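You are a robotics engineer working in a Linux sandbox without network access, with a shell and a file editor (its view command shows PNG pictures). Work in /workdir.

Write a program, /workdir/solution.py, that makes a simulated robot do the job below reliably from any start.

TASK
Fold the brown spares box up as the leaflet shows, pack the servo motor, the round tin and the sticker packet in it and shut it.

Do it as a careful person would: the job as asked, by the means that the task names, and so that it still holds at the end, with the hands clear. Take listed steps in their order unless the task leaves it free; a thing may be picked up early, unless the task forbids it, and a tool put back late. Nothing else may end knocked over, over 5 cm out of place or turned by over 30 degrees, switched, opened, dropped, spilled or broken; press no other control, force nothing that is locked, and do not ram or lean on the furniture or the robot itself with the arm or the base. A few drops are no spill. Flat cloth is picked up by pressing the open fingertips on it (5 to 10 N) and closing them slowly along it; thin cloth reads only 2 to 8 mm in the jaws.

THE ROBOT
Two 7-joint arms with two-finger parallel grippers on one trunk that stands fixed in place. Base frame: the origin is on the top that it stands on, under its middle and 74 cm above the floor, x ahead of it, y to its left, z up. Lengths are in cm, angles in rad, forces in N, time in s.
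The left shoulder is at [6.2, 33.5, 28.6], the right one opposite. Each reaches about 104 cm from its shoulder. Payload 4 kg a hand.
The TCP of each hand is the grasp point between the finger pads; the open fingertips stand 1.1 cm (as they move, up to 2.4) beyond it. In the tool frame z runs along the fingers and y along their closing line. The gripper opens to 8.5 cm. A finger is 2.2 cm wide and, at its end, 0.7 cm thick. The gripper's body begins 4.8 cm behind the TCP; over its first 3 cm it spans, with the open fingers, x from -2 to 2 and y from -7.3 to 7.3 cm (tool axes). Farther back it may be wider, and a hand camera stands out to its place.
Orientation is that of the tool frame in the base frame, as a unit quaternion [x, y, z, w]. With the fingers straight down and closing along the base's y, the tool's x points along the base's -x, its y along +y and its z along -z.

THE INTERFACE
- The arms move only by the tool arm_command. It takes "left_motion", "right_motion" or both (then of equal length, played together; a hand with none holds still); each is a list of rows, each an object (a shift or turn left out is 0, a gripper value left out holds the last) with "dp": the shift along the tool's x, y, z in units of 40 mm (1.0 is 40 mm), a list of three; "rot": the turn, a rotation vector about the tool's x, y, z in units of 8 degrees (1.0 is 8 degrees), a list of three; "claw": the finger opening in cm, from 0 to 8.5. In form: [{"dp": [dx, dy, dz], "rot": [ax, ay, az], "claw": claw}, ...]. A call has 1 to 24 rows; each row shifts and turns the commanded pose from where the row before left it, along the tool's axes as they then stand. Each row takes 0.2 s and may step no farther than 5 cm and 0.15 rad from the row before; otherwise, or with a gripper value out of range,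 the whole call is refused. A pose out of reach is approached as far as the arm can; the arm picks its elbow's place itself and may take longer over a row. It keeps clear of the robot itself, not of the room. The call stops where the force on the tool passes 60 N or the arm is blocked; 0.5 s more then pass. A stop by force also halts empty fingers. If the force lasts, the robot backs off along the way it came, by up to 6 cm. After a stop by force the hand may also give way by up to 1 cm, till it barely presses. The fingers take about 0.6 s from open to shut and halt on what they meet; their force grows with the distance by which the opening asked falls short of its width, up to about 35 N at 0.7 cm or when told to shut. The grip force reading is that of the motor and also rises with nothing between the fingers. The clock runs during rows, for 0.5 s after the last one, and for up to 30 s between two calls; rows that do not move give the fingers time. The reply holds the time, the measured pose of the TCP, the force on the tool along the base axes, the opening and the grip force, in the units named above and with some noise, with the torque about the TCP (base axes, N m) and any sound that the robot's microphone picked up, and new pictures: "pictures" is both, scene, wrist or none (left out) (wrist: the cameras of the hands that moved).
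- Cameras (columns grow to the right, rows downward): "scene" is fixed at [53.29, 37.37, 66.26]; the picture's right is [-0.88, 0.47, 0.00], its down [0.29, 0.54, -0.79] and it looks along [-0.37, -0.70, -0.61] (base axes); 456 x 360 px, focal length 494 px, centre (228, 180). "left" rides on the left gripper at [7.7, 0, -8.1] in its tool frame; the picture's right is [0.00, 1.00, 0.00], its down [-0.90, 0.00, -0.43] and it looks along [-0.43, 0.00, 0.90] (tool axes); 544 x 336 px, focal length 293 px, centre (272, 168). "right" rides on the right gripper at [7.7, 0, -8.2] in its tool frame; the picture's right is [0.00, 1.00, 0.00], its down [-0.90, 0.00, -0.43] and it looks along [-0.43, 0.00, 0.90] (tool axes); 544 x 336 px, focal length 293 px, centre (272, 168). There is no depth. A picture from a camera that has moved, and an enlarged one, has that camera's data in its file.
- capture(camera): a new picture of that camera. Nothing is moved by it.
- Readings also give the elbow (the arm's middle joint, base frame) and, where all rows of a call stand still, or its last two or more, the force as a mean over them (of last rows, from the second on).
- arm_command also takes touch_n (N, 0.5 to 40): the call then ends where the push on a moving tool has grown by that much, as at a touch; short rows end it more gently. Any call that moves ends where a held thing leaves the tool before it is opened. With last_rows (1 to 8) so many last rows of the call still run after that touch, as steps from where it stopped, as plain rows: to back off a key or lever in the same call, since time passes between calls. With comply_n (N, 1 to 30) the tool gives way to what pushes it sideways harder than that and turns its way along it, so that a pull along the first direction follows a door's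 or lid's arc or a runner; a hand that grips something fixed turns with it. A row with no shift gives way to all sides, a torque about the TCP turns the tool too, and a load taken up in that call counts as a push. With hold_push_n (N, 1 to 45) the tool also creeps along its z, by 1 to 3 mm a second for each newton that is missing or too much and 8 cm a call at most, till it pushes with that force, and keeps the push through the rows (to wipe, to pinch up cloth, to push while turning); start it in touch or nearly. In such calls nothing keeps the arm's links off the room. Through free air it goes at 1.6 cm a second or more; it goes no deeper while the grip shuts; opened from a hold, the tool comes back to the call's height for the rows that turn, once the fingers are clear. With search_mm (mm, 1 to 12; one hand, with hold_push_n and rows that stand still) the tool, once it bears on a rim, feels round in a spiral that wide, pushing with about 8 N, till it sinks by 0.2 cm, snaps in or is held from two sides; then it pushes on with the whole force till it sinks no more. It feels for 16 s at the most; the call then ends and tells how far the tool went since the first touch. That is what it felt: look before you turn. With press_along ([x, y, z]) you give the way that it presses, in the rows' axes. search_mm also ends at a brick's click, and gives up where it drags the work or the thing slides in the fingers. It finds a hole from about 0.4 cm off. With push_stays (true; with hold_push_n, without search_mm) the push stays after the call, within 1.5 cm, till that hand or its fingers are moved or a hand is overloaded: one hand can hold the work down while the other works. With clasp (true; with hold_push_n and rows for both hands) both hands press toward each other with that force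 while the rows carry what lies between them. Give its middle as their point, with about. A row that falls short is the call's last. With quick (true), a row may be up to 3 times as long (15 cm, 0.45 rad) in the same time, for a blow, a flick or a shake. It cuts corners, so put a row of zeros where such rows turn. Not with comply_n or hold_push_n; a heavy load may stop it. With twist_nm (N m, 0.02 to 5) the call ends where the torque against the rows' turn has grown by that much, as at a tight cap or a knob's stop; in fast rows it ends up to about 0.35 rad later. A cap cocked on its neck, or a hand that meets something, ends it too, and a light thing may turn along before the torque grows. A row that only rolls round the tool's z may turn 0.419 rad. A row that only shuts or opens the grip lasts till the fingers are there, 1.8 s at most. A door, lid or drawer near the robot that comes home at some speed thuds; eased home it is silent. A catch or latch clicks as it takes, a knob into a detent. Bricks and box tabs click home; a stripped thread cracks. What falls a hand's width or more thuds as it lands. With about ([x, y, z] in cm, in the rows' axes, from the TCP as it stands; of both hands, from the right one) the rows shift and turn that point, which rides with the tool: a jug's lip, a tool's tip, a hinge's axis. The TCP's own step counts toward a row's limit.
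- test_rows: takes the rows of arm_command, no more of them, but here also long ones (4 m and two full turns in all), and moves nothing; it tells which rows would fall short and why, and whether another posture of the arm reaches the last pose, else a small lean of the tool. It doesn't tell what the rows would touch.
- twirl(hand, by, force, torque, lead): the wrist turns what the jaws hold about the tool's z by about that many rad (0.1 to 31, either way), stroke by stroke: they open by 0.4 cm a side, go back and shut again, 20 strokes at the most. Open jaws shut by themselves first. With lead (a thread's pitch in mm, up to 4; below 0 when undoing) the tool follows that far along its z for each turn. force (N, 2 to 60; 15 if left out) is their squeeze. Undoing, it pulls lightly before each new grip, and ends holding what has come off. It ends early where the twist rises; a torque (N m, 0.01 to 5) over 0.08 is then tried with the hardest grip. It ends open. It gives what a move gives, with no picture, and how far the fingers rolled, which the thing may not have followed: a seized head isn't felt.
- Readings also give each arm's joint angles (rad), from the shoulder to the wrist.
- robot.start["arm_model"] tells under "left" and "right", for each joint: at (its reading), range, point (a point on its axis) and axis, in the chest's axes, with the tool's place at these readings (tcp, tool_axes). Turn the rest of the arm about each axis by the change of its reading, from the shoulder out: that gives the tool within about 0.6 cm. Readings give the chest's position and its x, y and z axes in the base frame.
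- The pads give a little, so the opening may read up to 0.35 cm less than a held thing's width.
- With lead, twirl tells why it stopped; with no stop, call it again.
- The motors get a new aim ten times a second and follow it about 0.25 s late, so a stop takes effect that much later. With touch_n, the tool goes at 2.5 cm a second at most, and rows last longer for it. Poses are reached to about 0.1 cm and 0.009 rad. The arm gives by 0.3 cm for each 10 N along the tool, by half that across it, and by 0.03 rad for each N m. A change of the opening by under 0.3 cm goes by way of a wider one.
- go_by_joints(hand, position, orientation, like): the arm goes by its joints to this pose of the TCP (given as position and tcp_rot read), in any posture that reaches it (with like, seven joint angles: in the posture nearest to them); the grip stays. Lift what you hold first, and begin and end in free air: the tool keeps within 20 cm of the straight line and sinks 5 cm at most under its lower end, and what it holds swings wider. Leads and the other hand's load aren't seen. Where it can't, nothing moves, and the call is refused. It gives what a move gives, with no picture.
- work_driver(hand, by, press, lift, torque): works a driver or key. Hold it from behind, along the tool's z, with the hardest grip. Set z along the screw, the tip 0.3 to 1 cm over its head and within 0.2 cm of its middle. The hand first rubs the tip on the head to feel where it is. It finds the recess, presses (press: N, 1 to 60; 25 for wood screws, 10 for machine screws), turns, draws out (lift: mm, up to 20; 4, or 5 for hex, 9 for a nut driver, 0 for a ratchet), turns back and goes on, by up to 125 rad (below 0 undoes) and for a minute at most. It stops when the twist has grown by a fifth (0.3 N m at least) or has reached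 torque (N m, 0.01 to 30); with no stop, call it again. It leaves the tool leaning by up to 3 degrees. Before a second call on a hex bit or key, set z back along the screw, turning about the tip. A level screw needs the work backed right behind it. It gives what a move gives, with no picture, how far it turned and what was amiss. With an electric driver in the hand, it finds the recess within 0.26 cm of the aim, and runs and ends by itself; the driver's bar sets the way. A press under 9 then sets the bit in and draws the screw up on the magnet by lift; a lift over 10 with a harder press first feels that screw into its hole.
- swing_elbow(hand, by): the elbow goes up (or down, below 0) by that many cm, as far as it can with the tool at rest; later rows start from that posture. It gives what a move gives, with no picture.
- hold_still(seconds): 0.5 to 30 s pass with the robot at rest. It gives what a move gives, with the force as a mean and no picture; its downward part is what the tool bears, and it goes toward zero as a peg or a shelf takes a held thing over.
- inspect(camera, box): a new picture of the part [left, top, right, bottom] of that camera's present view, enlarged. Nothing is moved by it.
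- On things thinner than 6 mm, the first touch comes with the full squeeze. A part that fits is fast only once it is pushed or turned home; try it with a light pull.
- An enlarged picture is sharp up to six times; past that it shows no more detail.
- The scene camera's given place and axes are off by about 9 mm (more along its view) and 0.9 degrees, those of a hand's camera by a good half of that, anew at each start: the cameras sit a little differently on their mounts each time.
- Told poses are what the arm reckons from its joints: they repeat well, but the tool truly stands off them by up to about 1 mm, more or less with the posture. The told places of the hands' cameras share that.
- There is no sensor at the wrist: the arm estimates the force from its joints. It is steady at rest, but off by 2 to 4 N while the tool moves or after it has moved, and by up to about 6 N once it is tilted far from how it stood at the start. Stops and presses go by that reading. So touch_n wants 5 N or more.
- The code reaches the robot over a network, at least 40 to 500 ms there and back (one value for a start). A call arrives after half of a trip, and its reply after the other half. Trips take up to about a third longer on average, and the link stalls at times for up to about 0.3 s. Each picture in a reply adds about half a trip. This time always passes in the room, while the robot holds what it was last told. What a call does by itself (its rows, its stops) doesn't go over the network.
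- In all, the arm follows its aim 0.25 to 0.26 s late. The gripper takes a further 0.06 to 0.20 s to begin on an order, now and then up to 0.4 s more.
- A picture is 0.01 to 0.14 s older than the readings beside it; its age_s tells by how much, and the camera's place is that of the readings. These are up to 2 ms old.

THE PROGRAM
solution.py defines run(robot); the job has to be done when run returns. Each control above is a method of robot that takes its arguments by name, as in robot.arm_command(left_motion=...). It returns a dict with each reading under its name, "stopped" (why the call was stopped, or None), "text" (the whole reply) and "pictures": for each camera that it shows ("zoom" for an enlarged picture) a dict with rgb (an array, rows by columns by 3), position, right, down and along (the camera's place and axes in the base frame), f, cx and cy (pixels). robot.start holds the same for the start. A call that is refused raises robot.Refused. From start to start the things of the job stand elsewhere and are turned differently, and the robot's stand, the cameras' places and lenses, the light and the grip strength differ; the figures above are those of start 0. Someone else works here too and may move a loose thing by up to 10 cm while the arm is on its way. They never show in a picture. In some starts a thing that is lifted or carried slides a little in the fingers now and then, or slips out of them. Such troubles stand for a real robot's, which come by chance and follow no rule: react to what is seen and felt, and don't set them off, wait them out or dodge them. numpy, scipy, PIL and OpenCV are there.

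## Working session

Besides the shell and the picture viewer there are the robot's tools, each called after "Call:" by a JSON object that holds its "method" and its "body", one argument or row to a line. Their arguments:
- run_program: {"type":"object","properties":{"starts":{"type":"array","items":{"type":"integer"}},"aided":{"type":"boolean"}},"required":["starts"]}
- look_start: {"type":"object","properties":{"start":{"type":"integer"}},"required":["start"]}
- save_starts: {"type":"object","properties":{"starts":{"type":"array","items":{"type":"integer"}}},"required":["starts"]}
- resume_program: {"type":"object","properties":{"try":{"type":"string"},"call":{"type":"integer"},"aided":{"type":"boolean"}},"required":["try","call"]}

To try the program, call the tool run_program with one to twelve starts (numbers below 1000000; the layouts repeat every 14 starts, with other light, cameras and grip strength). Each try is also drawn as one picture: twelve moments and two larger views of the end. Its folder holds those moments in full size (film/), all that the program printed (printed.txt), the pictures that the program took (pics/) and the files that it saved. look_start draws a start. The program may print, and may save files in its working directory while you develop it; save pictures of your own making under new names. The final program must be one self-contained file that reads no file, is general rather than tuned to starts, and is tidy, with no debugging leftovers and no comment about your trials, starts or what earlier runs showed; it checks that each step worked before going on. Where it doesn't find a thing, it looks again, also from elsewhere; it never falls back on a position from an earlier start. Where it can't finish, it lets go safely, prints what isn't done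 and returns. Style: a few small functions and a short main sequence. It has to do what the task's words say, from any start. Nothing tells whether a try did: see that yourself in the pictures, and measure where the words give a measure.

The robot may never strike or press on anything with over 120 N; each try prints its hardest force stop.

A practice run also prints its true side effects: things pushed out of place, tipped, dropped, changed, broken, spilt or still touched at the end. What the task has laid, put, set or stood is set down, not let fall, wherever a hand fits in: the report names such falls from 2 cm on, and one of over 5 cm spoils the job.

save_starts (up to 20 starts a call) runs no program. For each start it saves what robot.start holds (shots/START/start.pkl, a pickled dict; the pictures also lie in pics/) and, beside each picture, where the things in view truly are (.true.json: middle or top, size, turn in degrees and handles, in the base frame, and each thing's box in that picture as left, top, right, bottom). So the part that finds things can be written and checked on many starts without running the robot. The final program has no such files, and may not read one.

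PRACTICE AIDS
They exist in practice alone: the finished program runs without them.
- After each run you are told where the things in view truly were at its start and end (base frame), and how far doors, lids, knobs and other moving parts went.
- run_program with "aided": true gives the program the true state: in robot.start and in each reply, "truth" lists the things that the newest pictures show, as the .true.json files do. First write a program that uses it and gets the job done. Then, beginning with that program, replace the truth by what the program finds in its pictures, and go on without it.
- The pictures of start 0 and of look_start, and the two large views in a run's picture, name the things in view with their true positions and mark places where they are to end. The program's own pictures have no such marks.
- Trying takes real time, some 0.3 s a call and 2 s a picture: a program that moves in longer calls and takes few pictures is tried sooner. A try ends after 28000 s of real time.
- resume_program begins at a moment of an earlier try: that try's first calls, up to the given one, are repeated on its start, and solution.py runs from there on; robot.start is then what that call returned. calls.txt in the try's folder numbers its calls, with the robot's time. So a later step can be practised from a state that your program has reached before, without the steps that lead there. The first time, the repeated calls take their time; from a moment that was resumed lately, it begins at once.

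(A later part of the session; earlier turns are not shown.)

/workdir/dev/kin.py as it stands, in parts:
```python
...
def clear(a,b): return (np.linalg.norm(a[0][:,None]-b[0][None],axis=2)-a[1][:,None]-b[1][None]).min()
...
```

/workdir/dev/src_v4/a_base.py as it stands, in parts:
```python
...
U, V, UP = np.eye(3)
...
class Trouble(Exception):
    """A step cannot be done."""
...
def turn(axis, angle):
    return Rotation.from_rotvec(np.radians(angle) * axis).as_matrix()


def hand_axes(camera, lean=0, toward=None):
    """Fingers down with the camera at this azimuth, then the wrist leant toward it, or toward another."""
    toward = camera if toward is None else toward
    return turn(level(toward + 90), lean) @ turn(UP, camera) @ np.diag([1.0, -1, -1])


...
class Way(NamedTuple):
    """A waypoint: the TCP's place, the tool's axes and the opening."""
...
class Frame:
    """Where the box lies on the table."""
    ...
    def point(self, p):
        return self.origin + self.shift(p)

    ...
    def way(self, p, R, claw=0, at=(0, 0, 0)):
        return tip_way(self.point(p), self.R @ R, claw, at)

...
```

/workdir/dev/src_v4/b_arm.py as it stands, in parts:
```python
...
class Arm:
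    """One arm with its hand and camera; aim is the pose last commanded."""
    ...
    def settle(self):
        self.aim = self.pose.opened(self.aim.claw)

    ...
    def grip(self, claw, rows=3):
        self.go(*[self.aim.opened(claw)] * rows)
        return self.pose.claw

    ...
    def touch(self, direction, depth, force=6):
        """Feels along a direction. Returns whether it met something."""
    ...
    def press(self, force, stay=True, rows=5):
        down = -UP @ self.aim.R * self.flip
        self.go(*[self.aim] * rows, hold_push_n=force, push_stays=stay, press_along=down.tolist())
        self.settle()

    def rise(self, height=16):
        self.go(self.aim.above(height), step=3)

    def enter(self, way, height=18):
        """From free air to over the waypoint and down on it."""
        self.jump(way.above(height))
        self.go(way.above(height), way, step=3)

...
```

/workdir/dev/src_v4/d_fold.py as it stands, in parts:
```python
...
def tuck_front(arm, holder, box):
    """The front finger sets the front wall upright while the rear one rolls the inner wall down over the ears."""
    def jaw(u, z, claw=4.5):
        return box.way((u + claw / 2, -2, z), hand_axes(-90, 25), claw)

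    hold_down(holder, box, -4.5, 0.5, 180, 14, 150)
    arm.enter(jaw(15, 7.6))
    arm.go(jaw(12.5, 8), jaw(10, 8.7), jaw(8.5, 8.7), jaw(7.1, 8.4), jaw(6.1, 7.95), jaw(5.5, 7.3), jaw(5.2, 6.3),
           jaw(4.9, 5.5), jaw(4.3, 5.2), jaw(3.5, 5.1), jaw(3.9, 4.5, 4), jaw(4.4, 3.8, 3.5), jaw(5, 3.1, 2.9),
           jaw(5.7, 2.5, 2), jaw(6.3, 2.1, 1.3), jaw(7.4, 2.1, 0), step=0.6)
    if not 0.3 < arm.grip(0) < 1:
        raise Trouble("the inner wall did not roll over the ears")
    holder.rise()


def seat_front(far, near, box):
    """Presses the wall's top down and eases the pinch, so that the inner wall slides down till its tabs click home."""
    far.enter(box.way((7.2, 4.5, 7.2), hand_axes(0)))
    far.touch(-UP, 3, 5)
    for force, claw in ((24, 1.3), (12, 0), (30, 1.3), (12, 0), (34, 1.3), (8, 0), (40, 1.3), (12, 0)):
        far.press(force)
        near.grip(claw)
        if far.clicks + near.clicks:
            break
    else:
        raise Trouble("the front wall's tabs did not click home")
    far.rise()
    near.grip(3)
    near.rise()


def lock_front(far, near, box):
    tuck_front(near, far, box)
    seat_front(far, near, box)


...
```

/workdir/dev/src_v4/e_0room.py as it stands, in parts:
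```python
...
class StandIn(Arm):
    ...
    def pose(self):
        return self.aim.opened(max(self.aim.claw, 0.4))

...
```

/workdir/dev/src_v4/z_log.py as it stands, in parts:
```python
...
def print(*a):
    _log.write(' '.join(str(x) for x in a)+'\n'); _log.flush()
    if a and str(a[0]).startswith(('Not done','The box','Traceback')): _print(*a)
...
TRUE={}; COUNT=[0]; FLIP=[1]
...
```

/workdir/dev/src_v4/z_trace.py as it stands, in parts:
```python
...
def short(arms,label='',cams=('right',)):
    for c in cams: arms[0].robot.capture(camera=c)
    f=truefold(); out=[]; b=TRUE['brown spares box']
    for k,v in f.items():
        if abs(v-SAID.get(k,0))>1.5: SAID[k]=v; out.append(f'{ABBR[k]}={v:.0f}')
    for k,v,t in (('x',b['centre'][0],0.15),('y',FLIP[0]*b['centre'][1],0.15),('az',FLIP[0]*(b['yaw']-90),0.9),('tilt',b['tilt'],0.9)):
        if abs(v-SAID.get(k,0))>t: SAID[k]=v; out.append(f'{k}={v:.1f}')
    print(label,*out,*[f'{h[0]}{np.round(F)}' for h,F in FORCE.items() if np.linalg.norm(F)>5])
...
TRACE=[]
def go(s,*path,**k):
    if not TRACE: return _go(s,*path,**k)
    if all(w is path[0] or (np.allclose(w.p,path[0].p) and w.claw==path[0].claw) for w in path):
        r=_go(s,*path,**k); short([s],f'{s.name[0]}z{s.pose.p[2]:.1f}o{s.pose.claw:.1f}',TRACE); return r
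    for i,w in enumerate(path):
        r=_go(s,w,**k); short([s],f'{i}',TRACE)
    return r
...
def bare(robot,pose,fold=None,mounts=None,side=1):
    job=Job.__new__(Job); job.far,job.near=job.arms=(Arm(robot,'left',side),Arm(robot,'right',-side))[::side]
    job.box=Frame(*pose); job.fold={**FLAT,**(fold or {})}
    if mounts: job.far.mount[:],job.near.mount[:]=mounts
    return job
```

```bash
cd /workdir; tail -22 runs/066_start92/log.txt | cut -c1-200; sed -n '200,232p' runs/066_start53/calls.txt | cut -c1-200; ls runs/066_start53/pics | tr '\n' ' ' | sed 's/[0-9]*_[a-z]*.json//g'; cat dev/mont.py; cat src/z_trace.py src/z_x.py; cat dev/state.py
```

```text
[25] sticker p [ 34.6 -35.1] 160 d0.2
[28] sticker p [ 34.6 -35.1] 162 d0.2
[36] sticker p [ 54.3 -13.8] 22 d0.9
[40] [ 20.1 -16.4 -49.7] q0.90
[41] round tin [ 42.4 -27.8] 0 d0.1
[44] round tin [ 39.4 -30.5] 0 d0.2
[47] round tin [ 38. -32.] 0 d0.2
[50] round tin [ 37.9 -32. ] 0 d0.2
[58] round tin [ 23.6 -49.6] 0 d0.2
[62] [ 20.1 -16.5 -49.8] q0.89
drag
[75] [ 30.7 -26.8 -48.5] q1.00
drag
[86] [ 37.7 -32.1 -40.6] q1.00
[96] cal [ 37.8 -32.2 -40.6] [ 0.5  0.5  1.3 -0.4  0.4  0.6] [-0.2 -0.4  0.1 -0.1 -0.3  0.1]
drag
[106] [ 39.3 -32.1 -35.2] q1.00
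[126] [ 39.3 -32.  -35.4] q1.00 S+=87
drag
refused go_by_joints it found no way there; nothing moved
[126] LETGO a move of the right arm was refused: it found no way there; nothing moved
Not done: folding the tray, folding the lid, packing, shutting the box (a move of the right arm was refused: it found no way there; nothing moved).
200 576.0 s go_by_joints
201 577.8 s arm_command
202 590.2 s go_by_joints
203 592.4 s arm_command
204 592.7 s capture
205 593.1 s capture
206 606.4 s go_by_joints
207 608.4 s arm_command
208 610.5 s arm_command
209 612.3 s arm_command
210 614.7 s go_by_joints
211 616.3 s arm_command
212 621.8 s arm_command
213 625.8 s arm_command
214 627.2 s arm_command
215 629.6 s arm_command
216 631.6 s arm_command
217 637.7 s arm_command
218 639.9 s arm_command
219 642.1 s go_by_joints
220 643.9 s arm_command
221 656.2 s go_by_joints
222 658.2 s arm_command
223 658.5 s capture
224 658.9 s capture
225 671.9 s go_by_joints
226 673.9 s arm_command
227 676.2 s arm_command
228 678.0 s arm_command
229 680.5 s go_by_joints
230 682.2 s arm_command
231 687.8 s arm_command
232 691.6 s arm_command
 000_left.png  000_right.png  000_scene.png  012_left.png  016_left.png  020_left.png  024_right.png  028_right.png  032_right.png  044_left.png  045_right.png  057_left.png  058_right.png  062_left.png  066_left.png  070_left.png  074_right.png  078_right.png  081_right.png  105_left.png  106_right.png  128_left.png  130_right.png  149_left.png  150_right.png  168_left.png  169_right.png  187_left.png  188_right.png  207_left.png  208_right.png  222_left.png  223_right.png  244_left.png  245_right.png  265_left.png  266_right.png  307_left.png  308_right.png  317_left.png  318_right.png  338_left.png  339_right.png import sys,cv2,numpy as np
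# usage: mont.py cols width files...
cols=int(sys.argv[1]); w=int(sys.argv[2]); fs=sys.argv[3:]
ims=[]
for f in fs:
    i=cv2.imread(f)
    if i is None: print('missing',f); continue
    i=cv2.resize(i,(w,int(i.shape[0]*w/i.shape[1])),interpolation=cv2.INTER_CUBIC if w>i.shape[1] else cv2.INTER_AREA)
    cv2.putText(i,f.split('/')[-1][:-4],(4,14),0,0.5,(0,255,255),1,cv2.LINE_AA); ims.append(i)
rows=[]
for r in range(0,len(ims),cols):
    row=ims[r:r+cols]; h=max(i.shape[0] for i in row)
    row=[np.pad(i,((0,h-i.shape[0]),(0,0),(0,0))) for i in row]+[np.zeros((h,w,3),np.uint8)]*(cols-len(row))
    rows.append(np.hstack(row))
cv2.imwrite('/workdir/pics/m.png',np.vstack(rows))
SAID={}
def short(arms,label='',cams=('right',)):
    for c in cams: arms[0].robot.capture(camera=c)
    f=truefold(); out=[]; b=TRUE['brown spares box']
    for k,v in f.items():
        if abs(v-SAID.get(k,0))>1.5: SAID[k]=v; out.append(f'{ABBR[k]}={v:.0f}')
    for k,v,t in (('x',b['centre'][0],0.15),('y',FLIP[0]*b['centre'][1],0.15),('az',FLIP[0]*(b['yaw']-90),0.9),('tilt',b['tilt'],0.9)):
        if abs(v-SAID.get(k,0))>t: SAID[k]=v; out.append(f'{k}={v:.1f}')
    print(label,*out,*[f'{h[0]}{np.round(F)}' for h,F in FORCE.items() if np.linalg.norm(F)>5])
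FORCE={}
_note=Arm.note
def note(s,r):
    _note(s,r)
    for h in('left','right'): FORCE[h]=np.array(r[h+'_ft_force'])
Arm.note=note
_go=Arm.go
TRACE=[]
def go(s,*path,**k):
    if not TRACE: return _go(s,*path,**k)
    if all(w is path[0] or (np.allclose(w.p,path[0].p) and w.claw==path[0].claw) for w in path):
        r=_go(s,*path,**k); short([s],f'{s.name[0]}z{s.pose.p[2]:.1f}o{s.pose.claw:.1f}',TRACE); return r
    for i,w in enumerate(path):
        r=_go(s,w,**k); short([s],f'{i}',TRACE)
    return r
Arm.go=go
def bare(robot,pose,fold=None,mounts=None,side=1):
    job=Job.__new__(Job); job.far,job.near=job.arms=(Arm(robot,'left',side),Arm(robot,'right',-side))[::side]
    job.box=Frame(*pose); job.fold={**FLAT,**(fold or {})}
    if mounts: job.far.mount[:],job.near.mount[:]=mounts
    return job
def _run(robot):
    job=bare(robot,(33.1,-21.4,-13.7),side=-1); far,near=job.arms; box=job.box
    _n=Arm.note
    def note(s,r):
        _n(s,r)
        if s is far: print(r['time_s'],s.pose.p,'elbow',vec(*r[s.name+'_elbow'])*s.flip,np.round(r[s.name+'_joint angles'],2).tolist())
    Arm.note=note
    near.jump(posts(near,box)[0]); far.jump(posts(far,box)[0])
    def lift(tilt): return 2 * FRONT * cs(tilt)[1]
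    def tipped(tilt, claw=0):
        R = turn(V, tilt)
        p = vec(-FRONT, 0, lift(tilt) + 0.02 * min(tilt, 10)) + R @ vec(FRONT + 2, 8.1, 4.3)
        return box.tcp_way(p, R @ hand_axes(180, 22), claw)
    print(far.posture(tipped(0).above(18)).round(2).tolist())
    far.enter(tipped(0,3.5))
    try:
        for t in (10,20,35,50,58,68): far.go(tipped(t),step=1.5,swing=0.1); print(t,far.posture(tipped(t)).round(2).tolist())
    finally: robot.capture(camera='scene')
import sys,pickle,numpy as np
D=pickle.load(open(sys.argv[1],'rb')); p,f,q=D['got']; m=D['mounts']
print('STATE=',([round(float(x),3) for x in p],{k:round(float(v),1) for k,v in f.items()},[[round(float(x),3) for x in a] for a in (m[0],m[-1])]))
```

```bash
cd /workdir; r=runs/066_start53/pics; o=runs/066_start54/pics; ls $o | grep png | tr '\n' ' '; python3 dev/mont.py 3 620 $r/207_left.png $r/208_right.png $r/222_left.png $r/223_right.png $r/244_left.png $r/245_right.png $r/265_left.png $r/266_right.png $r/307_left.png $r/308_right.png $r/338_left.png $r/339_right.png
```

```text
000_left.png 000_right.png 000_scene.png 012_left.png 016_left.png 020_left.png 024_right.png 028_right.png 032_right.png 045_left.png 046_right.png 059_left.png 060_right.png 073_left.png 074_right.png 078_left.png 082_left.png 085_left.png 089_right.png 092_right.png 096_right.png 119_left.png 120_right.png 141_left.png 142_right.png 161_left.png 162_right.png 180_left.png 181_right.png 200_left.png 201_right.png 219_left.png 220_right.png 235_left.png 236_right.png 257_left.png 258_right.png 283_left.png 284_right.png 295_left.png 296_right.png 313_left.png 314_right.png 321_left.png 322_right.png 336_left.png 337_right.png 356_left.png 357_right.png 358_right.png 361_right.png 364_right.png 372_right.png 373_right.png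 376_right.png 385_right.png 388_right.png 397_right.png 398_right.png 402_right.png 405_right.png 414_right.png 419_left.png 420_right.png 445_left.png 446_right.png 
```

View /workdir/pics/m.png

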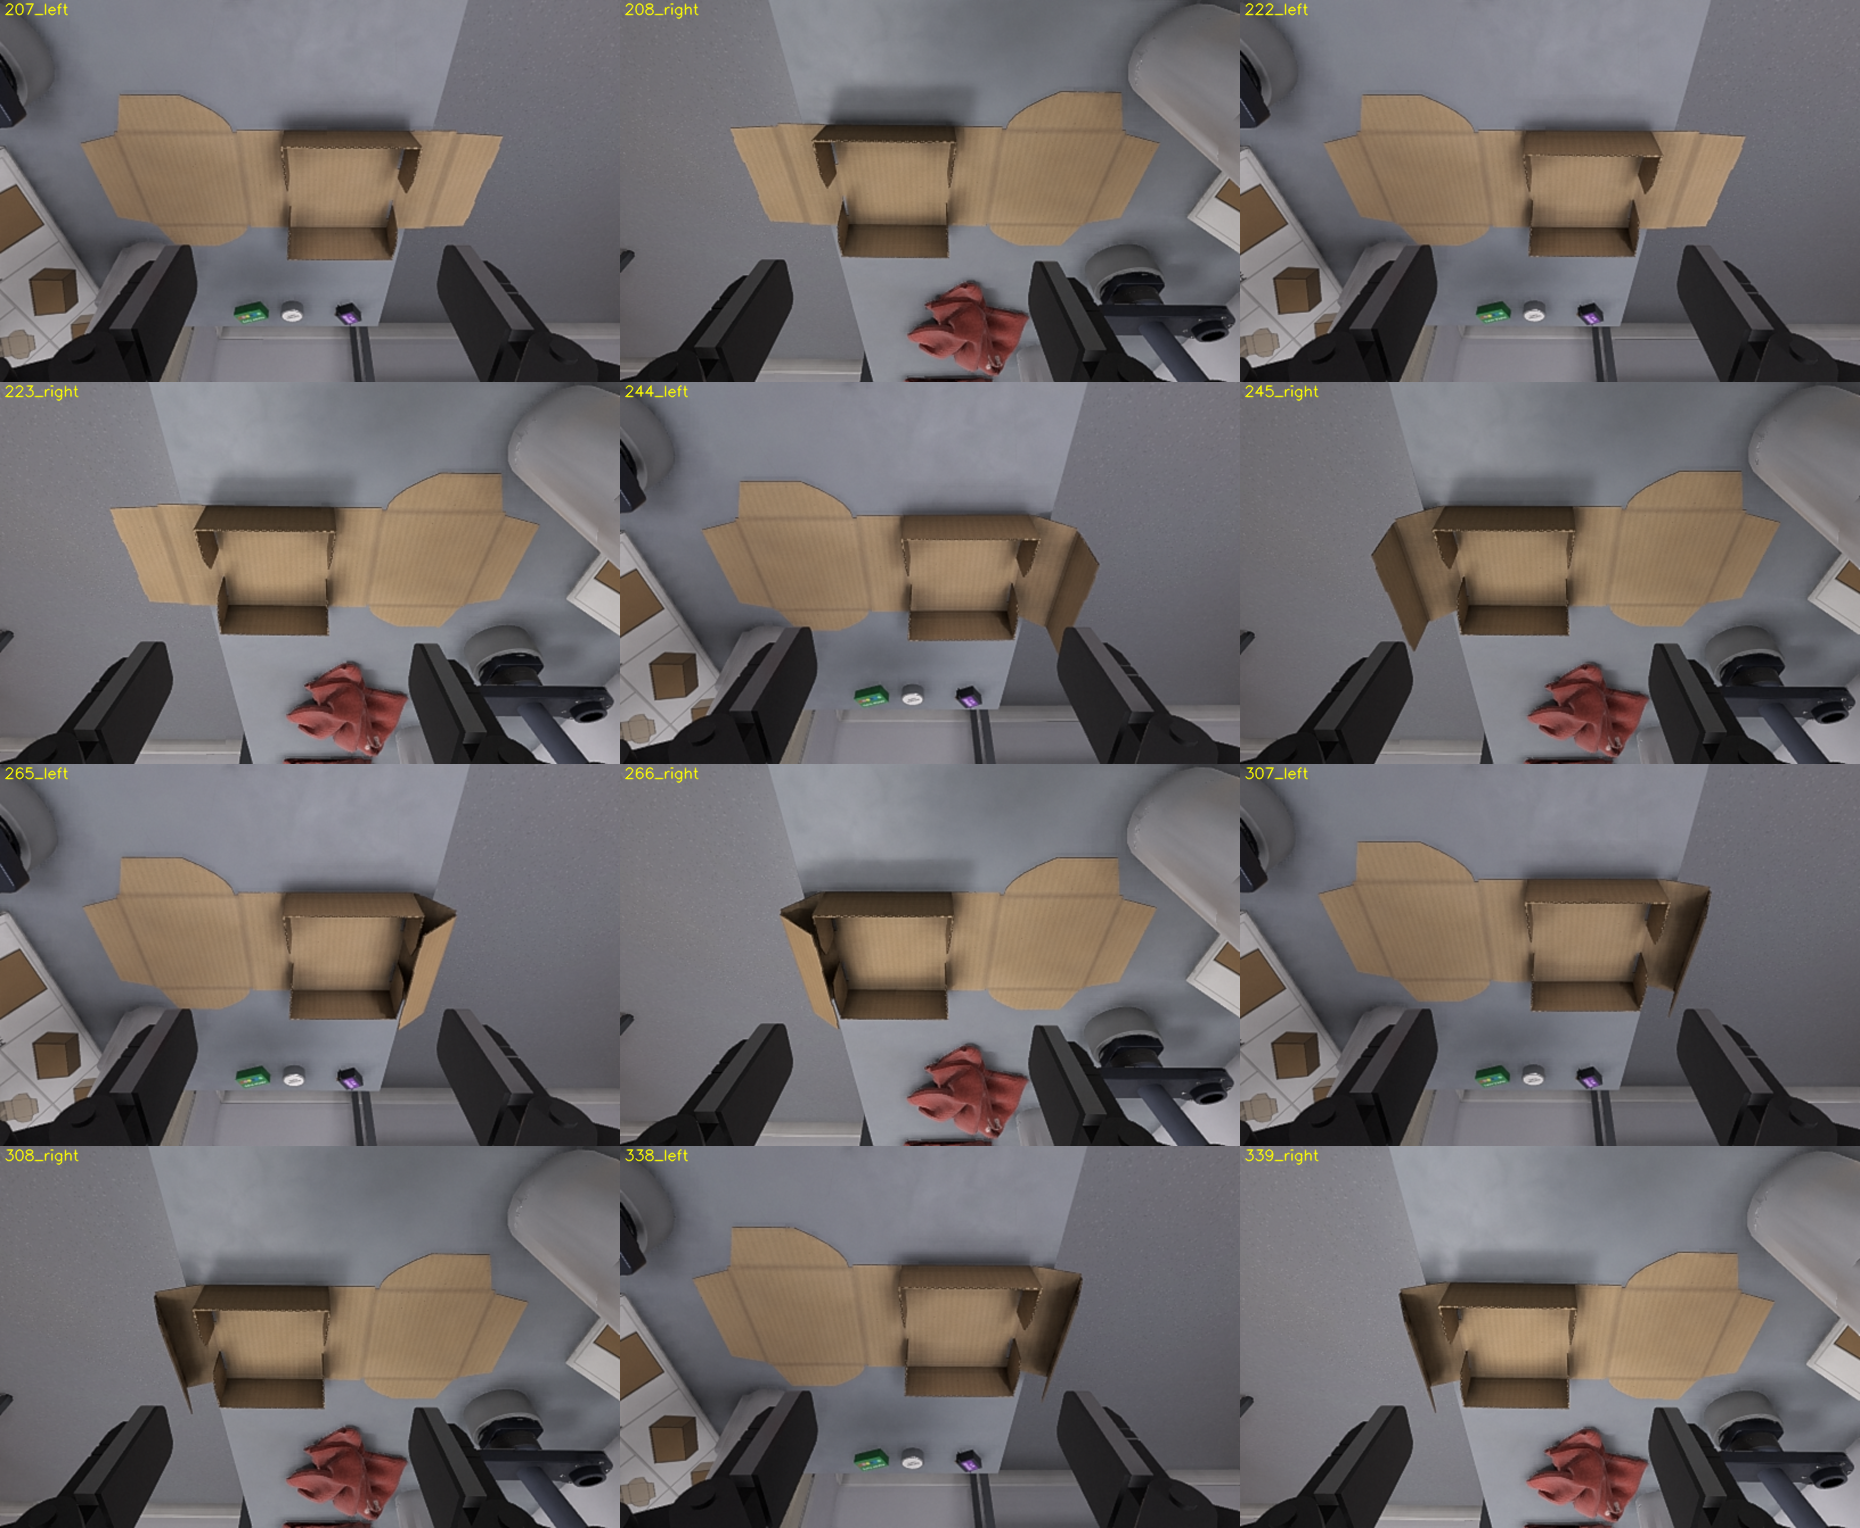

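```bash
cd /workdir; python3 dev/state.py runs/066_start53/v205_look.pkl > /tmp/st.txt; cat /tmp/st.txt; cat > src/z_x.py <<E

$(cat /tmp/st.txt)
def _run(robot):
    job=bare(robot,*STATE); far,near=job.arms; box=job.box
    short([near],'start',('left','right'))
    _h=hold_down
    def hd(*a):
        TRACE.clear(); _h(*a); short([near],'held',('left','right')); TRACE.append('right')
    globals()['hold_down']=hd
    try: tuck_front(near,far,box)
    finally: print('claw',near.pose.claw)
E
dev/mk.sh src/[a-f]_*.py src/z_log.py src/z_trace.py src/z_x.py
```

```text
STATE= ([34.984, -17.159, -0.064], {'front wall': 39.8, 'wall top': 0.0, 'inner wall': 49.6, 'back wall': 0.0, 'lid': 0.0, 'flap': 0.0, 'side+': 89.3, 'front ear+': 97.4, 'back ear+': 93.3, 'wing+': 0.0, 'side-': 88.7, 'front ear-': 97.1, 'back ear-': 92.4, 'wing-': 0.0}, [[-0.367, 0.385, 0.236, 0.121, 0.082, 0.096], [0.793, -0.137, -0.003, 0.118, -0.224, -0.256]])
```

Call:
{"method": "resume_program", "body": {
  "try": "066_start53",
  "call": 205,
  "aided": true
}}

```text
start 53: the program ran to its end; ended at 651 s after 49 calls; force stops 0; side effects: spares is still touched; spares front is still touched; spares inner is still touched; picture: runs/067_start53/film.png
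truly, at the start (base frame, cm): brown spares box middle [28.2, -26.9, 0.1], turned 107.0 degrees; servo motor middle [38.0, -48.4, 1.0], turned 120.0 degrees; brown spares box inside top [28.1, -26.9, 0.2], turned 107.0 degrees; round tin middle [27.6, -47.3, 1.0], turned -157.0 degrees; sticker packet middle [19.8, -48.0, 0.9], turned -157.0 degrees; brown spares box right front ear middle [34.7, -13.6, 0.1], turned to -0.0 degrees (shut 90.0, open 0.0); brown spares box inner wall middle [43.4, -22.2, 0.1], turned to -0.0 degrees (shut 90.0, open 0.0); brown spares box wall top middle [40.6, -23.0, 0.1], turned to -0.0 degrees (shut 90.0, open 0.0); brown spares box front wall middle [37.9, -23.9, 0.1], turned to -0.0 degrees (shut 90.0, open 0.0); brown spares box right side middle [25.0, -16.6, 0.1], turned to -0.0 degrees (shut 90.0, open 0.0); brown spares box left front ear middle [41.1, -34.1, 0.1], turned to -0.0 degrees (shut 90.0, open 0.0); brown spares box left side middle [31.4, -37.2, 0.1], turned to -0.0 degrees (shut 90.0, open 0.0); brown spares box left back ear middle [21.8, -40.1, 0.1], turned to 0.0 degrees (shut 90.0, open 0.0); brown spares box right back ear middle [15.4, -19.6, 0.1], turned to 0.0 degrees (shut 90.0, open 0.0); brown spares box back wall middle [18.5, -29.9, 0.1], turned to -0.0 degrees (shut 90.0, open 0.0); red t-shirt middle [22.5, 19.8, 2.6], its own corners (two of the hem, then the upper outer ends) [[28.0, 22.1, 0.6], [25.4, 17.4, 0.2], [21.6, 23.1, 0.1], [22.6, 5.2, 0.7]], the middle of its top edge [18.5, 16.0, 0.2], 20% lying open
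truly, at the end (base frame, cm): brown spares box middle [35.1, -17.3, 0.1], turned 90.0 degrees; brown spares box inside top [34.9, -17.3, 0.2], turned 90.0 degrees; round tin middle [27.6, -47.3, 1.0], turned -157.0 degrees; sticker packet middle [19.8, -48.0, 0.9], turned -157.0 degrees; brown spares box left front ear middle [42.3, -22.5, 2.8], turned to 89.6 degrees (shut 90.0, open 0.0); brown spares box wall top middle [42.4, -17.3, 5.4], turned to 87.9 degrees (shut 90.0, open 0.0); brown spares box inner wall middle [41.5, -17.3, 2.9], turned to 79.7 degrees (shut 90.0, open 0.0); brown spares box front wall middle [42.6, -17.3, 2.8], turned to 89.1 degrees (shut 90.0, open 0.0); brown spares box right back ear middle [28.0, -12.1, 2.7], turned to 94.0 degrees (shut 90.0, open 0.0); brown spares box left back ear middle [28.1, -22.7, 2.7], turned to 94.5 degrees (shut 90.0, open 0.0); brown spares box back wall middle [24.9, -17.4, 0.1], turned to 0.1 degrees (shut 90.0, open 0.0); brown spares box left side middle [35.1, -25.4, 2.8], turned to 89.5 degrees (shut 90.0, open 0.0); brown spares box right side middle [35.0, -9.2, 2.8], turned to 89.5 degrees (shut 90.0, open 0.0); brown spares box lid middle [15.2, -17.5, 0.1], turned to -0.1 degrees (shut 90.0, open 0.0); brown spares box right lid wing middle [14.8, -7.6, 0.1], turned to 0.1 degrees (shut 90.0, open 0.0); brown spares box left lid wing middle [14.9, -27.3, 0.1], turned to 0.1 degrees (shut 90.0, open 0.0)
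truly, parts that move: brown spares box right front ear turns from 90 (shut) to 0 (open) degrees: -0 at the start, -17.7 to 160.3 on the way, 94.6 at the end; brown spares box inner wall turns from 90 (shut) to 0 (open) degrees: -0 at the start, -0 to 79.7 on the way, 79.7 at the end; brown spares box wall top turns from 90 (shut) to 0 (open) degrees: -0 at the start, -0 to 98.9 on the way, 87.9 at the end; brown spares box front wall turns from 90 (shut) to 0 (open) degrees: -0 at the start, -0.1 to 90.5 on the way, 89.1 at the end; brown spares box right side turns from 90 (shut) to 0 (open) degrees: -0 at the start, -0 to 145.4 on the way, 89.5 at the end; brown spares box left front ear turns from 90 (shut) to 0 (open) degrees: -0 at the start, -20.2 to 159.2 on the way, 89.6 at the end; brown spares box left side turns from 90 (shut) to 0 (open) degrees: -0 at the start, -0 to 146.3 on the way, 89.5 at the end; brown spares box left back ear turns from 90 (shut) to 0 (open) degrees: 0 at the start, -20.1 to 160.5 on the way, 94.5 at the end
Traceback (most recent call last):
  File "solution.py", line 1385, in run
    try: _run(Spy(robot))
         ~~~~^^^^^^^^^^^^
  File "solution.py", line 1426, in _run
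    try: tuck_front(near,far,box)
         ~~~~~~~~~~^^^^^^^^^^^^^^
  File "solution.py", line 727, in tuck_front
    raise Trouble("the inner wall did not roll over the ears")
<run_path>.Trouble: the inner wall did not roll over the ears
```

```bash
cd /workdir; cat runs/067_start53/log.txt | head -30; r=runs/067_start53/pics; ls $r | grep png | tail -12 | tr '\n' ' '; python3 dev/mont.py 3 600 $(ls $r/*right.png | tail -12)
```

```text
start S+=88 S-=88 FE+=95 FE-=94 BE+=94 BE-=94 IW=26 x=35.0 y=-17.1
held FW=35 WT=26 l[-0.  6. 16.]
0 y=-17.3 l[-1.  7. 16.]
1 l[-1.  7. 16.]
0 FW=41 WT=28 l[-0.  7. 16.]
1 FW=54 WT=32 IW=30 l[-0.  7. 16.]
2 FW=61 WT=34 IW=32 l[ 0.  7. 16.]
3 FW=68 WT=37 IW=35 l[ 0.  7. 15.]
4 FW=74 WT=40 IW=37 l[ 0.  7. 15.]
5 FW=76 WT=44 IW=41 l[ 0.  7. 15.]
6 WT=52 IW=48 l[-0.  7. 16.]
7 FW=80 WT=58 IW=51 l[-0.  6. 16.]
8 FW=87 l[-0.  6. 15.]
9 FW=90 IW=47 l[-0.  6. 15.]
10 FW=88 WT=66 IW=51 l[-0.  6. 15.]
11 FE-=90 WT=78 l[-0.  6. 15.]
12 S+=89 WT=87 IW=53 l[-0.  6. 15.]
13 S-=90 FW=90 WT=99 IW=57 l[-1.  6. 15.]
14 IW=65 l[-0.  6. 15.] r[-1.  2. 12.]
15 WT=90 IW=77 l[ 0.  6. 16.] r[-5. -1. 14.]
rz4.7o1.4 WT=88 IW=79 l[ 0.  6. 16.] r[-5. -1. 14.]
claw 1.41
Traceback (most recent call last):
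  File "solution.py", line 1385, in run
    try: _run(Spy(robot))
         ~~~~^^^^^^^^^^^^
  File "solution.py", line 1426, in _run
    try: tuck_front(near,far,box)
         ~~~~~~~~~~^^^^^^^^^^^^^^
  File "solution.py", line 727, in tuck_front
274_right.png 276_right.png 278_right.png 280_right.png 282_right.png 284_right.png 287_right.png 289_right.png 291_right.png 293_right.png 295_right.png 297_right.png 
```

View /workdir/pics/m.png

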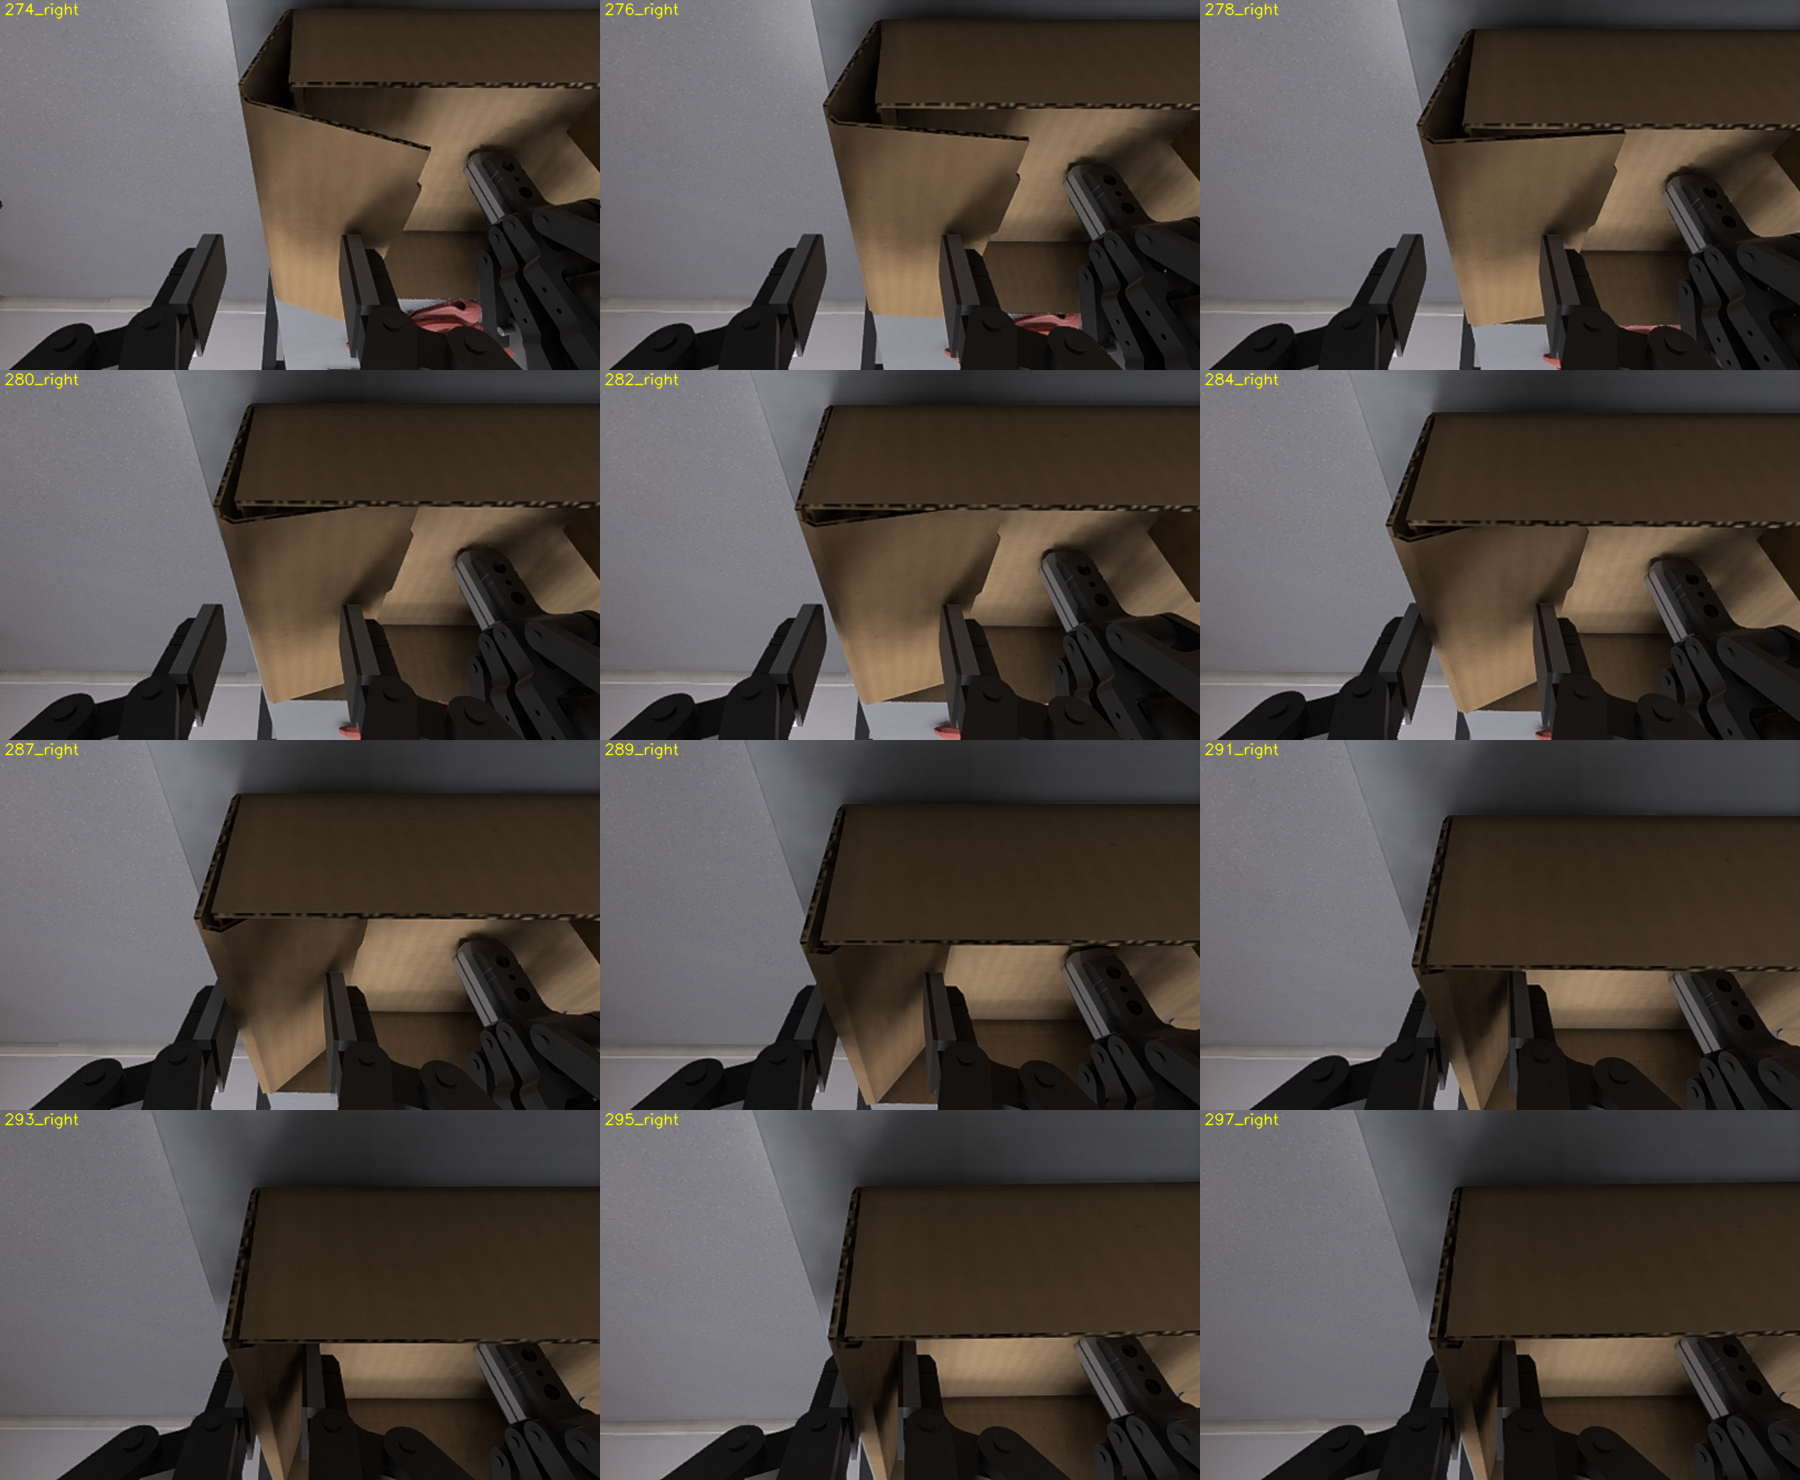

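```bash
cd /workdir; python3 - <<'E'
p='src/d_fold.py'; s=open(p).read()
old=s[s.index("           jaw(5.7, 2.5, 2), jaw(6.3, 2.1, 1.3), jaw(7.4, 2.1, 0), step=0.6)"):s.index("def seat_front")]
new='''           jaw(5.7, 2.4, 2), step=0.6)
    for z in (2.6, 3, 3.4):  # the hand rises as it shuts, since the tabs have to ride up on the floor
        arm.go(jaw(6.3, z - 0.4, 1.3), jaw(7.4, z, 0), step=0.6)
        if 0.3 < arm.grip(0) < 1:
            return holder.rise()
    raise Trouble("the inner wall did not roll over the ears")


'''
s=s.replace(old,new); open(p,'w').write(s)
E
cat > src/z_x.py <<E

$(cat /tmp/st.txt)
def _run(robot):
    job=bare(robot,*STATE); far,near=job.arms; box=job.box
    _g=Arm.grip
    def g(s,*a,**k):
        r=_g(s,*a,**k); short([s],f'grip{a} {r:.2f} z{s.pose.p[2]:.1f}',('right','left')); return r
    Arm.grip=g
    lock_front(far,near,box); short([near],'end',('left','right'))
E
dev/mk.sh src/[a-f]_*.py src/z_log.py src/z_trace.py src/z_x.py
```

```text
(no output)
```

Call:
{"method": "resume_program", "body": {
  "try": "066_start53",
  "call": 205,
  "aided": true
}}

```text
start 53: the program ran to its end; ended at 655 s after 29 calls; force stops 0; side effects: none; picture: runs/068_start53/film.png
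truly, at the start (base frame, cm): brown spares box middle [28.2, -26.9, 0.1], turned 107.0 degrees; servo motor middle [38.0, -48.4, 1.0], turned 120.0 degrees; brown spares box inside top [28.1, -26.9, 0.2], turned 107.0 degrees; round tin middle [27.6, -47.3, 1.0], turned -157.0 degrees; sticker packet middle [19.8, -48.0, 0.9], turned -157.0 degrees; brown spares box right front ear middle [34.7, -13.6, 0.1], turned to -0.0 degrees (shut 90.0, open 0.0); brown spares box inner wall middle [43.4, -22.2, 0.1], turned to -0.0 degrees (shut 90.0, open 0.0); brown spares box wall top middle [40.6, -23.0, 0.1], turned to -0.0 degrees (shut 90.0, open 0.0); brown spares box front wall middle [37.9, -23.9, 0.1], turned to -0.0 degrees (shut 90.0, open 0.0); brown spares box right side middle [25.0, -16.6, 0.1], turned to -0.0 degrees (shut 90.0, open 0.0); brown spares box left front ear middle [41.1, -34.1, 0.1], turned to -0.0 degrees (shut 90.0, open 0.0); brown spares box left side middle [31.4, -37.2, 0.1], turned to -0.0 degrees (shut 90.0, open 0.0); brown spares box left back ear middle [21.8, -40.1, 0.1], turned to 0.0 degrees (shut 90.0, open 0.0); brown spares box right back ear middle [15.4, -19.6, 0.1], turned to 0.0 degrees (shut 90.0, open 0.0); brown spares box back wall middle [18.5, -29.9, 0.1], turned to -0.0 degrees (shut 90.0, open 0.0); red t-shirt middle [22.5, 19.8, 2.6], its own corners (two of the hem, then the upper outer ends) [[28.0, 22.1, 0.6], [25.4, 17.4, 0.2], [21.6, 23.1, 0.1], [22.6, 5.2, 0.7]], the middle of its top edge [18.5, 16.0, 0.2], 20% lying open
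truly, at the end (base frame, cm): brown spares box middle [35.3, -17.3, 0.1], turned 90.0 degrees; brown spares box inside top [35.2, -17.3, 0.2], turned 90.0 degrees; round tin middle [27.6, -47.3, 1.0], turned -157.0 degrees; sticker packet middle [19.8, -48.0, 0.9], turned -157.0 degrees; brown spares box wall top middle [42.6, -17.3, 5.4], turned to 91.5 degrees (shut 90.0, open 0.0); brown spares box inner wall middle [42.3, -17.3, 2.8], turned to 87.7 degrees (shut 90.0, open 0.0); brown spares box front wall middle [42.8, -17.3, 2.8], turned to 89.5 degrees (shut 90.0, open 0.0); brown spares box right side middle [35.4, -9.1, 2.8], turned to 89.3 degrees (shut 90.0, open 0.0); brown spares box left side middle [35.3, -25.4, 2.8], turned to 89.3 degrees (shut 90.0, open 0.0); brown spares box right back ear middle [28.4, -11.9, 2.8], turned to 94.0 degrees (shut 90.0, open 0.0); brown spares box left back ear middle [28.3, -22.5, 2.8], turned to 94.4 degrees (shut 90.0, open 0.0); brown spares box back wall middle [25.2, -17.2, 0.1], turned to 0.0 degrees (shut 90.0, open 0.0); brown spares box lid middle [15.5, -17.1, 0.1], turned to -0.0 degrees (shut 90.0, open 0.0); brown spares box right lid wing middle [15.2, -7.3, 0.1], turned to 0.1 degrees (shut 90.0, open 0.0); brown spares box left lid wing middle [15.0, -26.9, 0.1], turned to 0.1 degrees (shut 90.0, open 0.0); brown spares box lid flap middle [6.1, -17.1, 0.1], turned to 0.1 degrees (shut 90.0, open 0.0)
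truly, parts that move: brown spares box right front ear turns from 90 (shut) to 0 (open) degrees: -0 at the start, -0 to 94.9 on the way, 89.6 at the end; brown spares box inner wall turns from 90 (shut) to 0 (open) degrees: -0 at the start, -0 to 106.6 on the way, 87.7 at the end; brown spares box wall top turns from 90 (shut) to 0 (open) degrees: -0 at the start, -0 to 99.3 on the way, 91.5 at the end; brown spares box front wall turns from 90 (shut) to 0 (open) degrees: -0 at the start, -0 to 89.9 on the way, 89.5 at the end; brown spares box right side turns from 90 (shut) to 0 (open) degrees: -0 at the start, -0 to 90 on the way, 89.3 at the end; brown spares box left front ear turns from 90 (shut) to 0 (open) degrees: -0 at the start, -0 to 94 on the way, 89.6 at the end; brown spares box left side turns from 90 (shut) to 0 (open) degrees: -0 at the start, -0 to 89.9 on the way, 89.3 at the end; brown spares box left back ear turns from 90 (shut) to 0 (open) degrees: 0 at the start, 0 to 94.5 on the way, 94.4 at the end
```

```bash
cd /workdir; cat runs/068*/log.txt | head -30
```

```text
grip(0,) 0.63 z4.8 S+=89 S-=89 FE+=90 FE-=90 BE+=94 BE-=94 FW=90 WT=74 IW=106 x=35.1 y=-17.3 l[-1.  5. 16.]
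[20] heard: click, click
grip(1.3,) 1.32 z4.8 WT=92 IW=88 BW=-3 tilt=4.0 l[-2.  6. 24.]
grip(3,) 3.04 z4.8 BW=0 x=35.3 tilt=0.0
end
```

```bash
cd /workdir; cat > src/z_x.py <<E

$(cat /tmp/st.txt)
def _run(robot):
    job=bare(robot,*STATE); far,near=job.arms
    def true():
        robot.capture(camera='left'); b=TRUE['brown spares box']; return Frame(b['centre'][0],b['centre'][1],b['yaw']-90)
    at=(-2,0,1); box=true(); arm=far
    for force,detour,twist,shift in ((9,0,8,0),(9,2.5,-8,0),(9,2.5,8,0),(9,1.2,-4,0),(9,1.2,4,0),(16,0,-8,0),(16,2.5,8,0),(16,2.5,-15,0),(16,2.5,15,0),(16,1,-3,1),(16,1,0,-1)):
        goal=Frame(*box.pose+(0,shift,twist))
        arm.enter(box.way(at, hand_axes(0), 7.5),10)
        arm.touch(-UP, 2); arm.press(force, stay=False, rows=3)
        def share(k,d): return Way(arm.aim.p+k*(goal.point(at)-box.point(at))+box.shift(d*U),turn(UP,k*twist)@arm.aim.R,7.5)
        arm.go(share(0.5,detour),share(1,0),step=1.5,swing=0.05,hold_push_n=force)
        arm.settle(); arm.rise(10); new=true(); print(force,detour,twist,shift,'err',(new.pose-goal.pose).round(2).tolist()); box=new
E
dev/mk.sh src/[a-f]_*.py src/z_log.py src/z_trace.py src/z_x.py
```

```text
(no output)
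```

Call:
{"method": "resume_program", "body": {
  "try": "066_start53",
  "call": 205,
  "aided": true
}}

```text
start 53: the program ran to its end; ended at 712 s after 89 calls; force stops 0; side effects: none; picture: runs/069_start53/film.png
truly, at the start (base frame, cm): brown spares box middle [28.2, -26.9, 0.1], turned 107.0 degrees; servo motor middle [38.0, -48.4, 1.0], turned 120.0 degrees; brown spares box inside top [28.1, -26.9, 0.2], turned 107.0 degrees; round tin middle [27.6, -47.3, 1.0], turned -157.0 degrees; sticker packet middle [19.8, -48.0, 0.9], turned -157.0 degrees; brown spares box right front ear middle [34.7, -13.6, 0.1], turned to -0.0 degrees (shut 90.0, open 0.0); brown spares box inner wall middle [43.4, -22.2, 0.1], turned to -0.0 degrees (shut 90.0, open 0.0); brown spares box wall top middle [40.6, -23.0, 0.1], turned to -0.0 degrees (shut 90.0, open 0.0); brown spares box front wall middle [37.9, -23.9, 0.1], turned to -0.0 degrees (shut 90.0, open 0.0); brown spares box right side middle [25.0, -16.6, 0.1], turned to -0.0 degrees (shut 90.0, open 0.0); brown spares box left front ear middle [41.1, -34.1, 0.1], turned to -0.0 degrees (shut 90.0, open 0.0); brown spares box left side middle [31.4, -37.2, 0.1], turned to -0.0 degrees (shut 90.0, open 0.0); brown spares box left back ear middle [21.8, -40.1, 0.1], turned to 0.0 degrees (shut 90.0, open 0.0); brown spares box right back ear middle [15.4, -19.6, 0.1], turned to 0.0 degrees (shut 90.0, open 0.0); brown spares box back wall middle [18.5, -29.9, 0.1], turned to -0.0 degrees (shut 90.0, open 0.0); red t-shirt middle [22.5, 19.8, 2.6], its own corners (two of the hem, then the upper outer ends) [[28.0, 22.1, 0.6], [25.4, 17.4, 0.2], [21.6, 23.1, 0.1], [22.6, 5.2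, 0.7]], the middle of its top edge [18.5, 16.0, 0.2], 20% lying open
truly, at the end (base frame, cm): brown spares box middle [37.2, -19.1, 0.1], turned 88.0 degrees; servo motor middle [38.0, -48.4, 1.0], turned 120.0 degrees; brown spares box inside top [37.1, -19.1, 0.2], turned 88.0 degrees; round tin middle [27.6, -47.3, 1.0], turned -157.0 degrees; sticker packet middle [19.8, -48.0, 0.9], turned -157.0 degrees; brown spares box left back ear middle [30.0, -24.3, 2.9], turned to 93.6 degrees (shut 90.0, open 0.0); brown spares box right back ear middle [30.3, -13.4, 2.9], turned to 93.2 degrees (shut 90.0, open 0.0); brown spares box left side middle [37.0, -27.3, 2.8], turned to 87.2 degrees (shut 90.0, open 0.0); brown spares box right side middle [37.4, -10.8, 2.8], turned to 86.4 degrees (shut 90.0, open 0.0); brown spares box left front ear middle [44.1, -24.6, 2.9], turned to 92.7 degrees (shut 90.0, open 0.0); brown spares box right front ear middle [44.4, -13.9, 2.9], turned to 93.5 degrees (shut 90.0, open 0.0); brown spares box back wall middle [27.1, -18.8, 0.1], turned to 0.0 degrees (shut 90.0, open 0.0); brown spares box front wall middle [46.9, -19.3, 1.5], turned to 31.8 degrees (shut 90.0, open 0.0); brown spares box inner wall middle [49.7, -19.4, 5.9], turned to 25.5 degrees (shut 90.0, open 0.0); brown spares box wall top middle [49.3, -19.4, 3.1], turned to 25.6 degrees (shut 90.0, open 0.0); brown spares box lid middle [17.3, -18.5, 0.1], turned to -0.0 degrees (shut 90.0, open 0.0)
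truly, parts that move: brown spares box right front ear turns from 90 (shut) to 0 (open) degrees: -0 at the start, -0 to 94.6 on the way, 93.5 at the end; brown spares box inner wall turns from 90 (shut) to 0 (open) degrees: -0 at the start, -0 to 26.2 on the way, 25.5 at the end; brown spares box wall top turns from 90 (shut) to 0 (open) degrees: -0 at the start, -0 to 26.4 on the way, 25.6 at the end; brown spares box front wall turns from 90 (shut) to 0 (open) degrees: -0 at the start, -0 to 35 on the way, 31.8 at the end; brown spares box right side turns from 90 (shut) to 0 (open) degrees: -0 at the start, -0 to 87.5 on the way, 86.4 at the end; brown spares box left front ear turns from 90 (shut) to 0 (open) degrees: -0 at the start, -0 to 93.7 on the way, 92.7 at the end; brown spares box left side turns from 90 (shut) to 0 (open) degrees: -0 at the start, -0 to 88 on the way, 87.2 at the end; brown spares box left back ear turns from 90 (shut) to 0 (open) degrees: 0 at the start, 0 to 94.5 on the way, 93.6 at the end
```

```bash
cd /workdir; cat runs/069*/log.txt | head -30
```

```text
[9] lost
9 0 8 0 err [-0.1, -0.2, -7.0]
[16] lost
9 2.5 -8 0 err [-0.5, 0.1, 5.0]
9 2.5 8 0 err [0.1, -0.3, -6.0]
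9 1.2 -4 0 err [0.1, 0.1, 3.0]
9 1.2 4 0 err [0.0, -0.1, -3.0]
[46] lost
16 0 -8 0 err [0.0, 0.0, 8.0]
[53] lost
16 2.5 8 0 err [0.6, -0.5, -5.0]
[61] lost
[63] lost
16 2.5 -15 0 err [1.0, 0.0, 8.0]
[71] lost
16 2.5 15 0 err [0.3, -0.7, -11.0]
[79] lost
16 1 -3 1 err [0.3, -0.7, 2.0]
[87] lost
16 1 0 -1 err [0.4, 0.3, -1.0]
```

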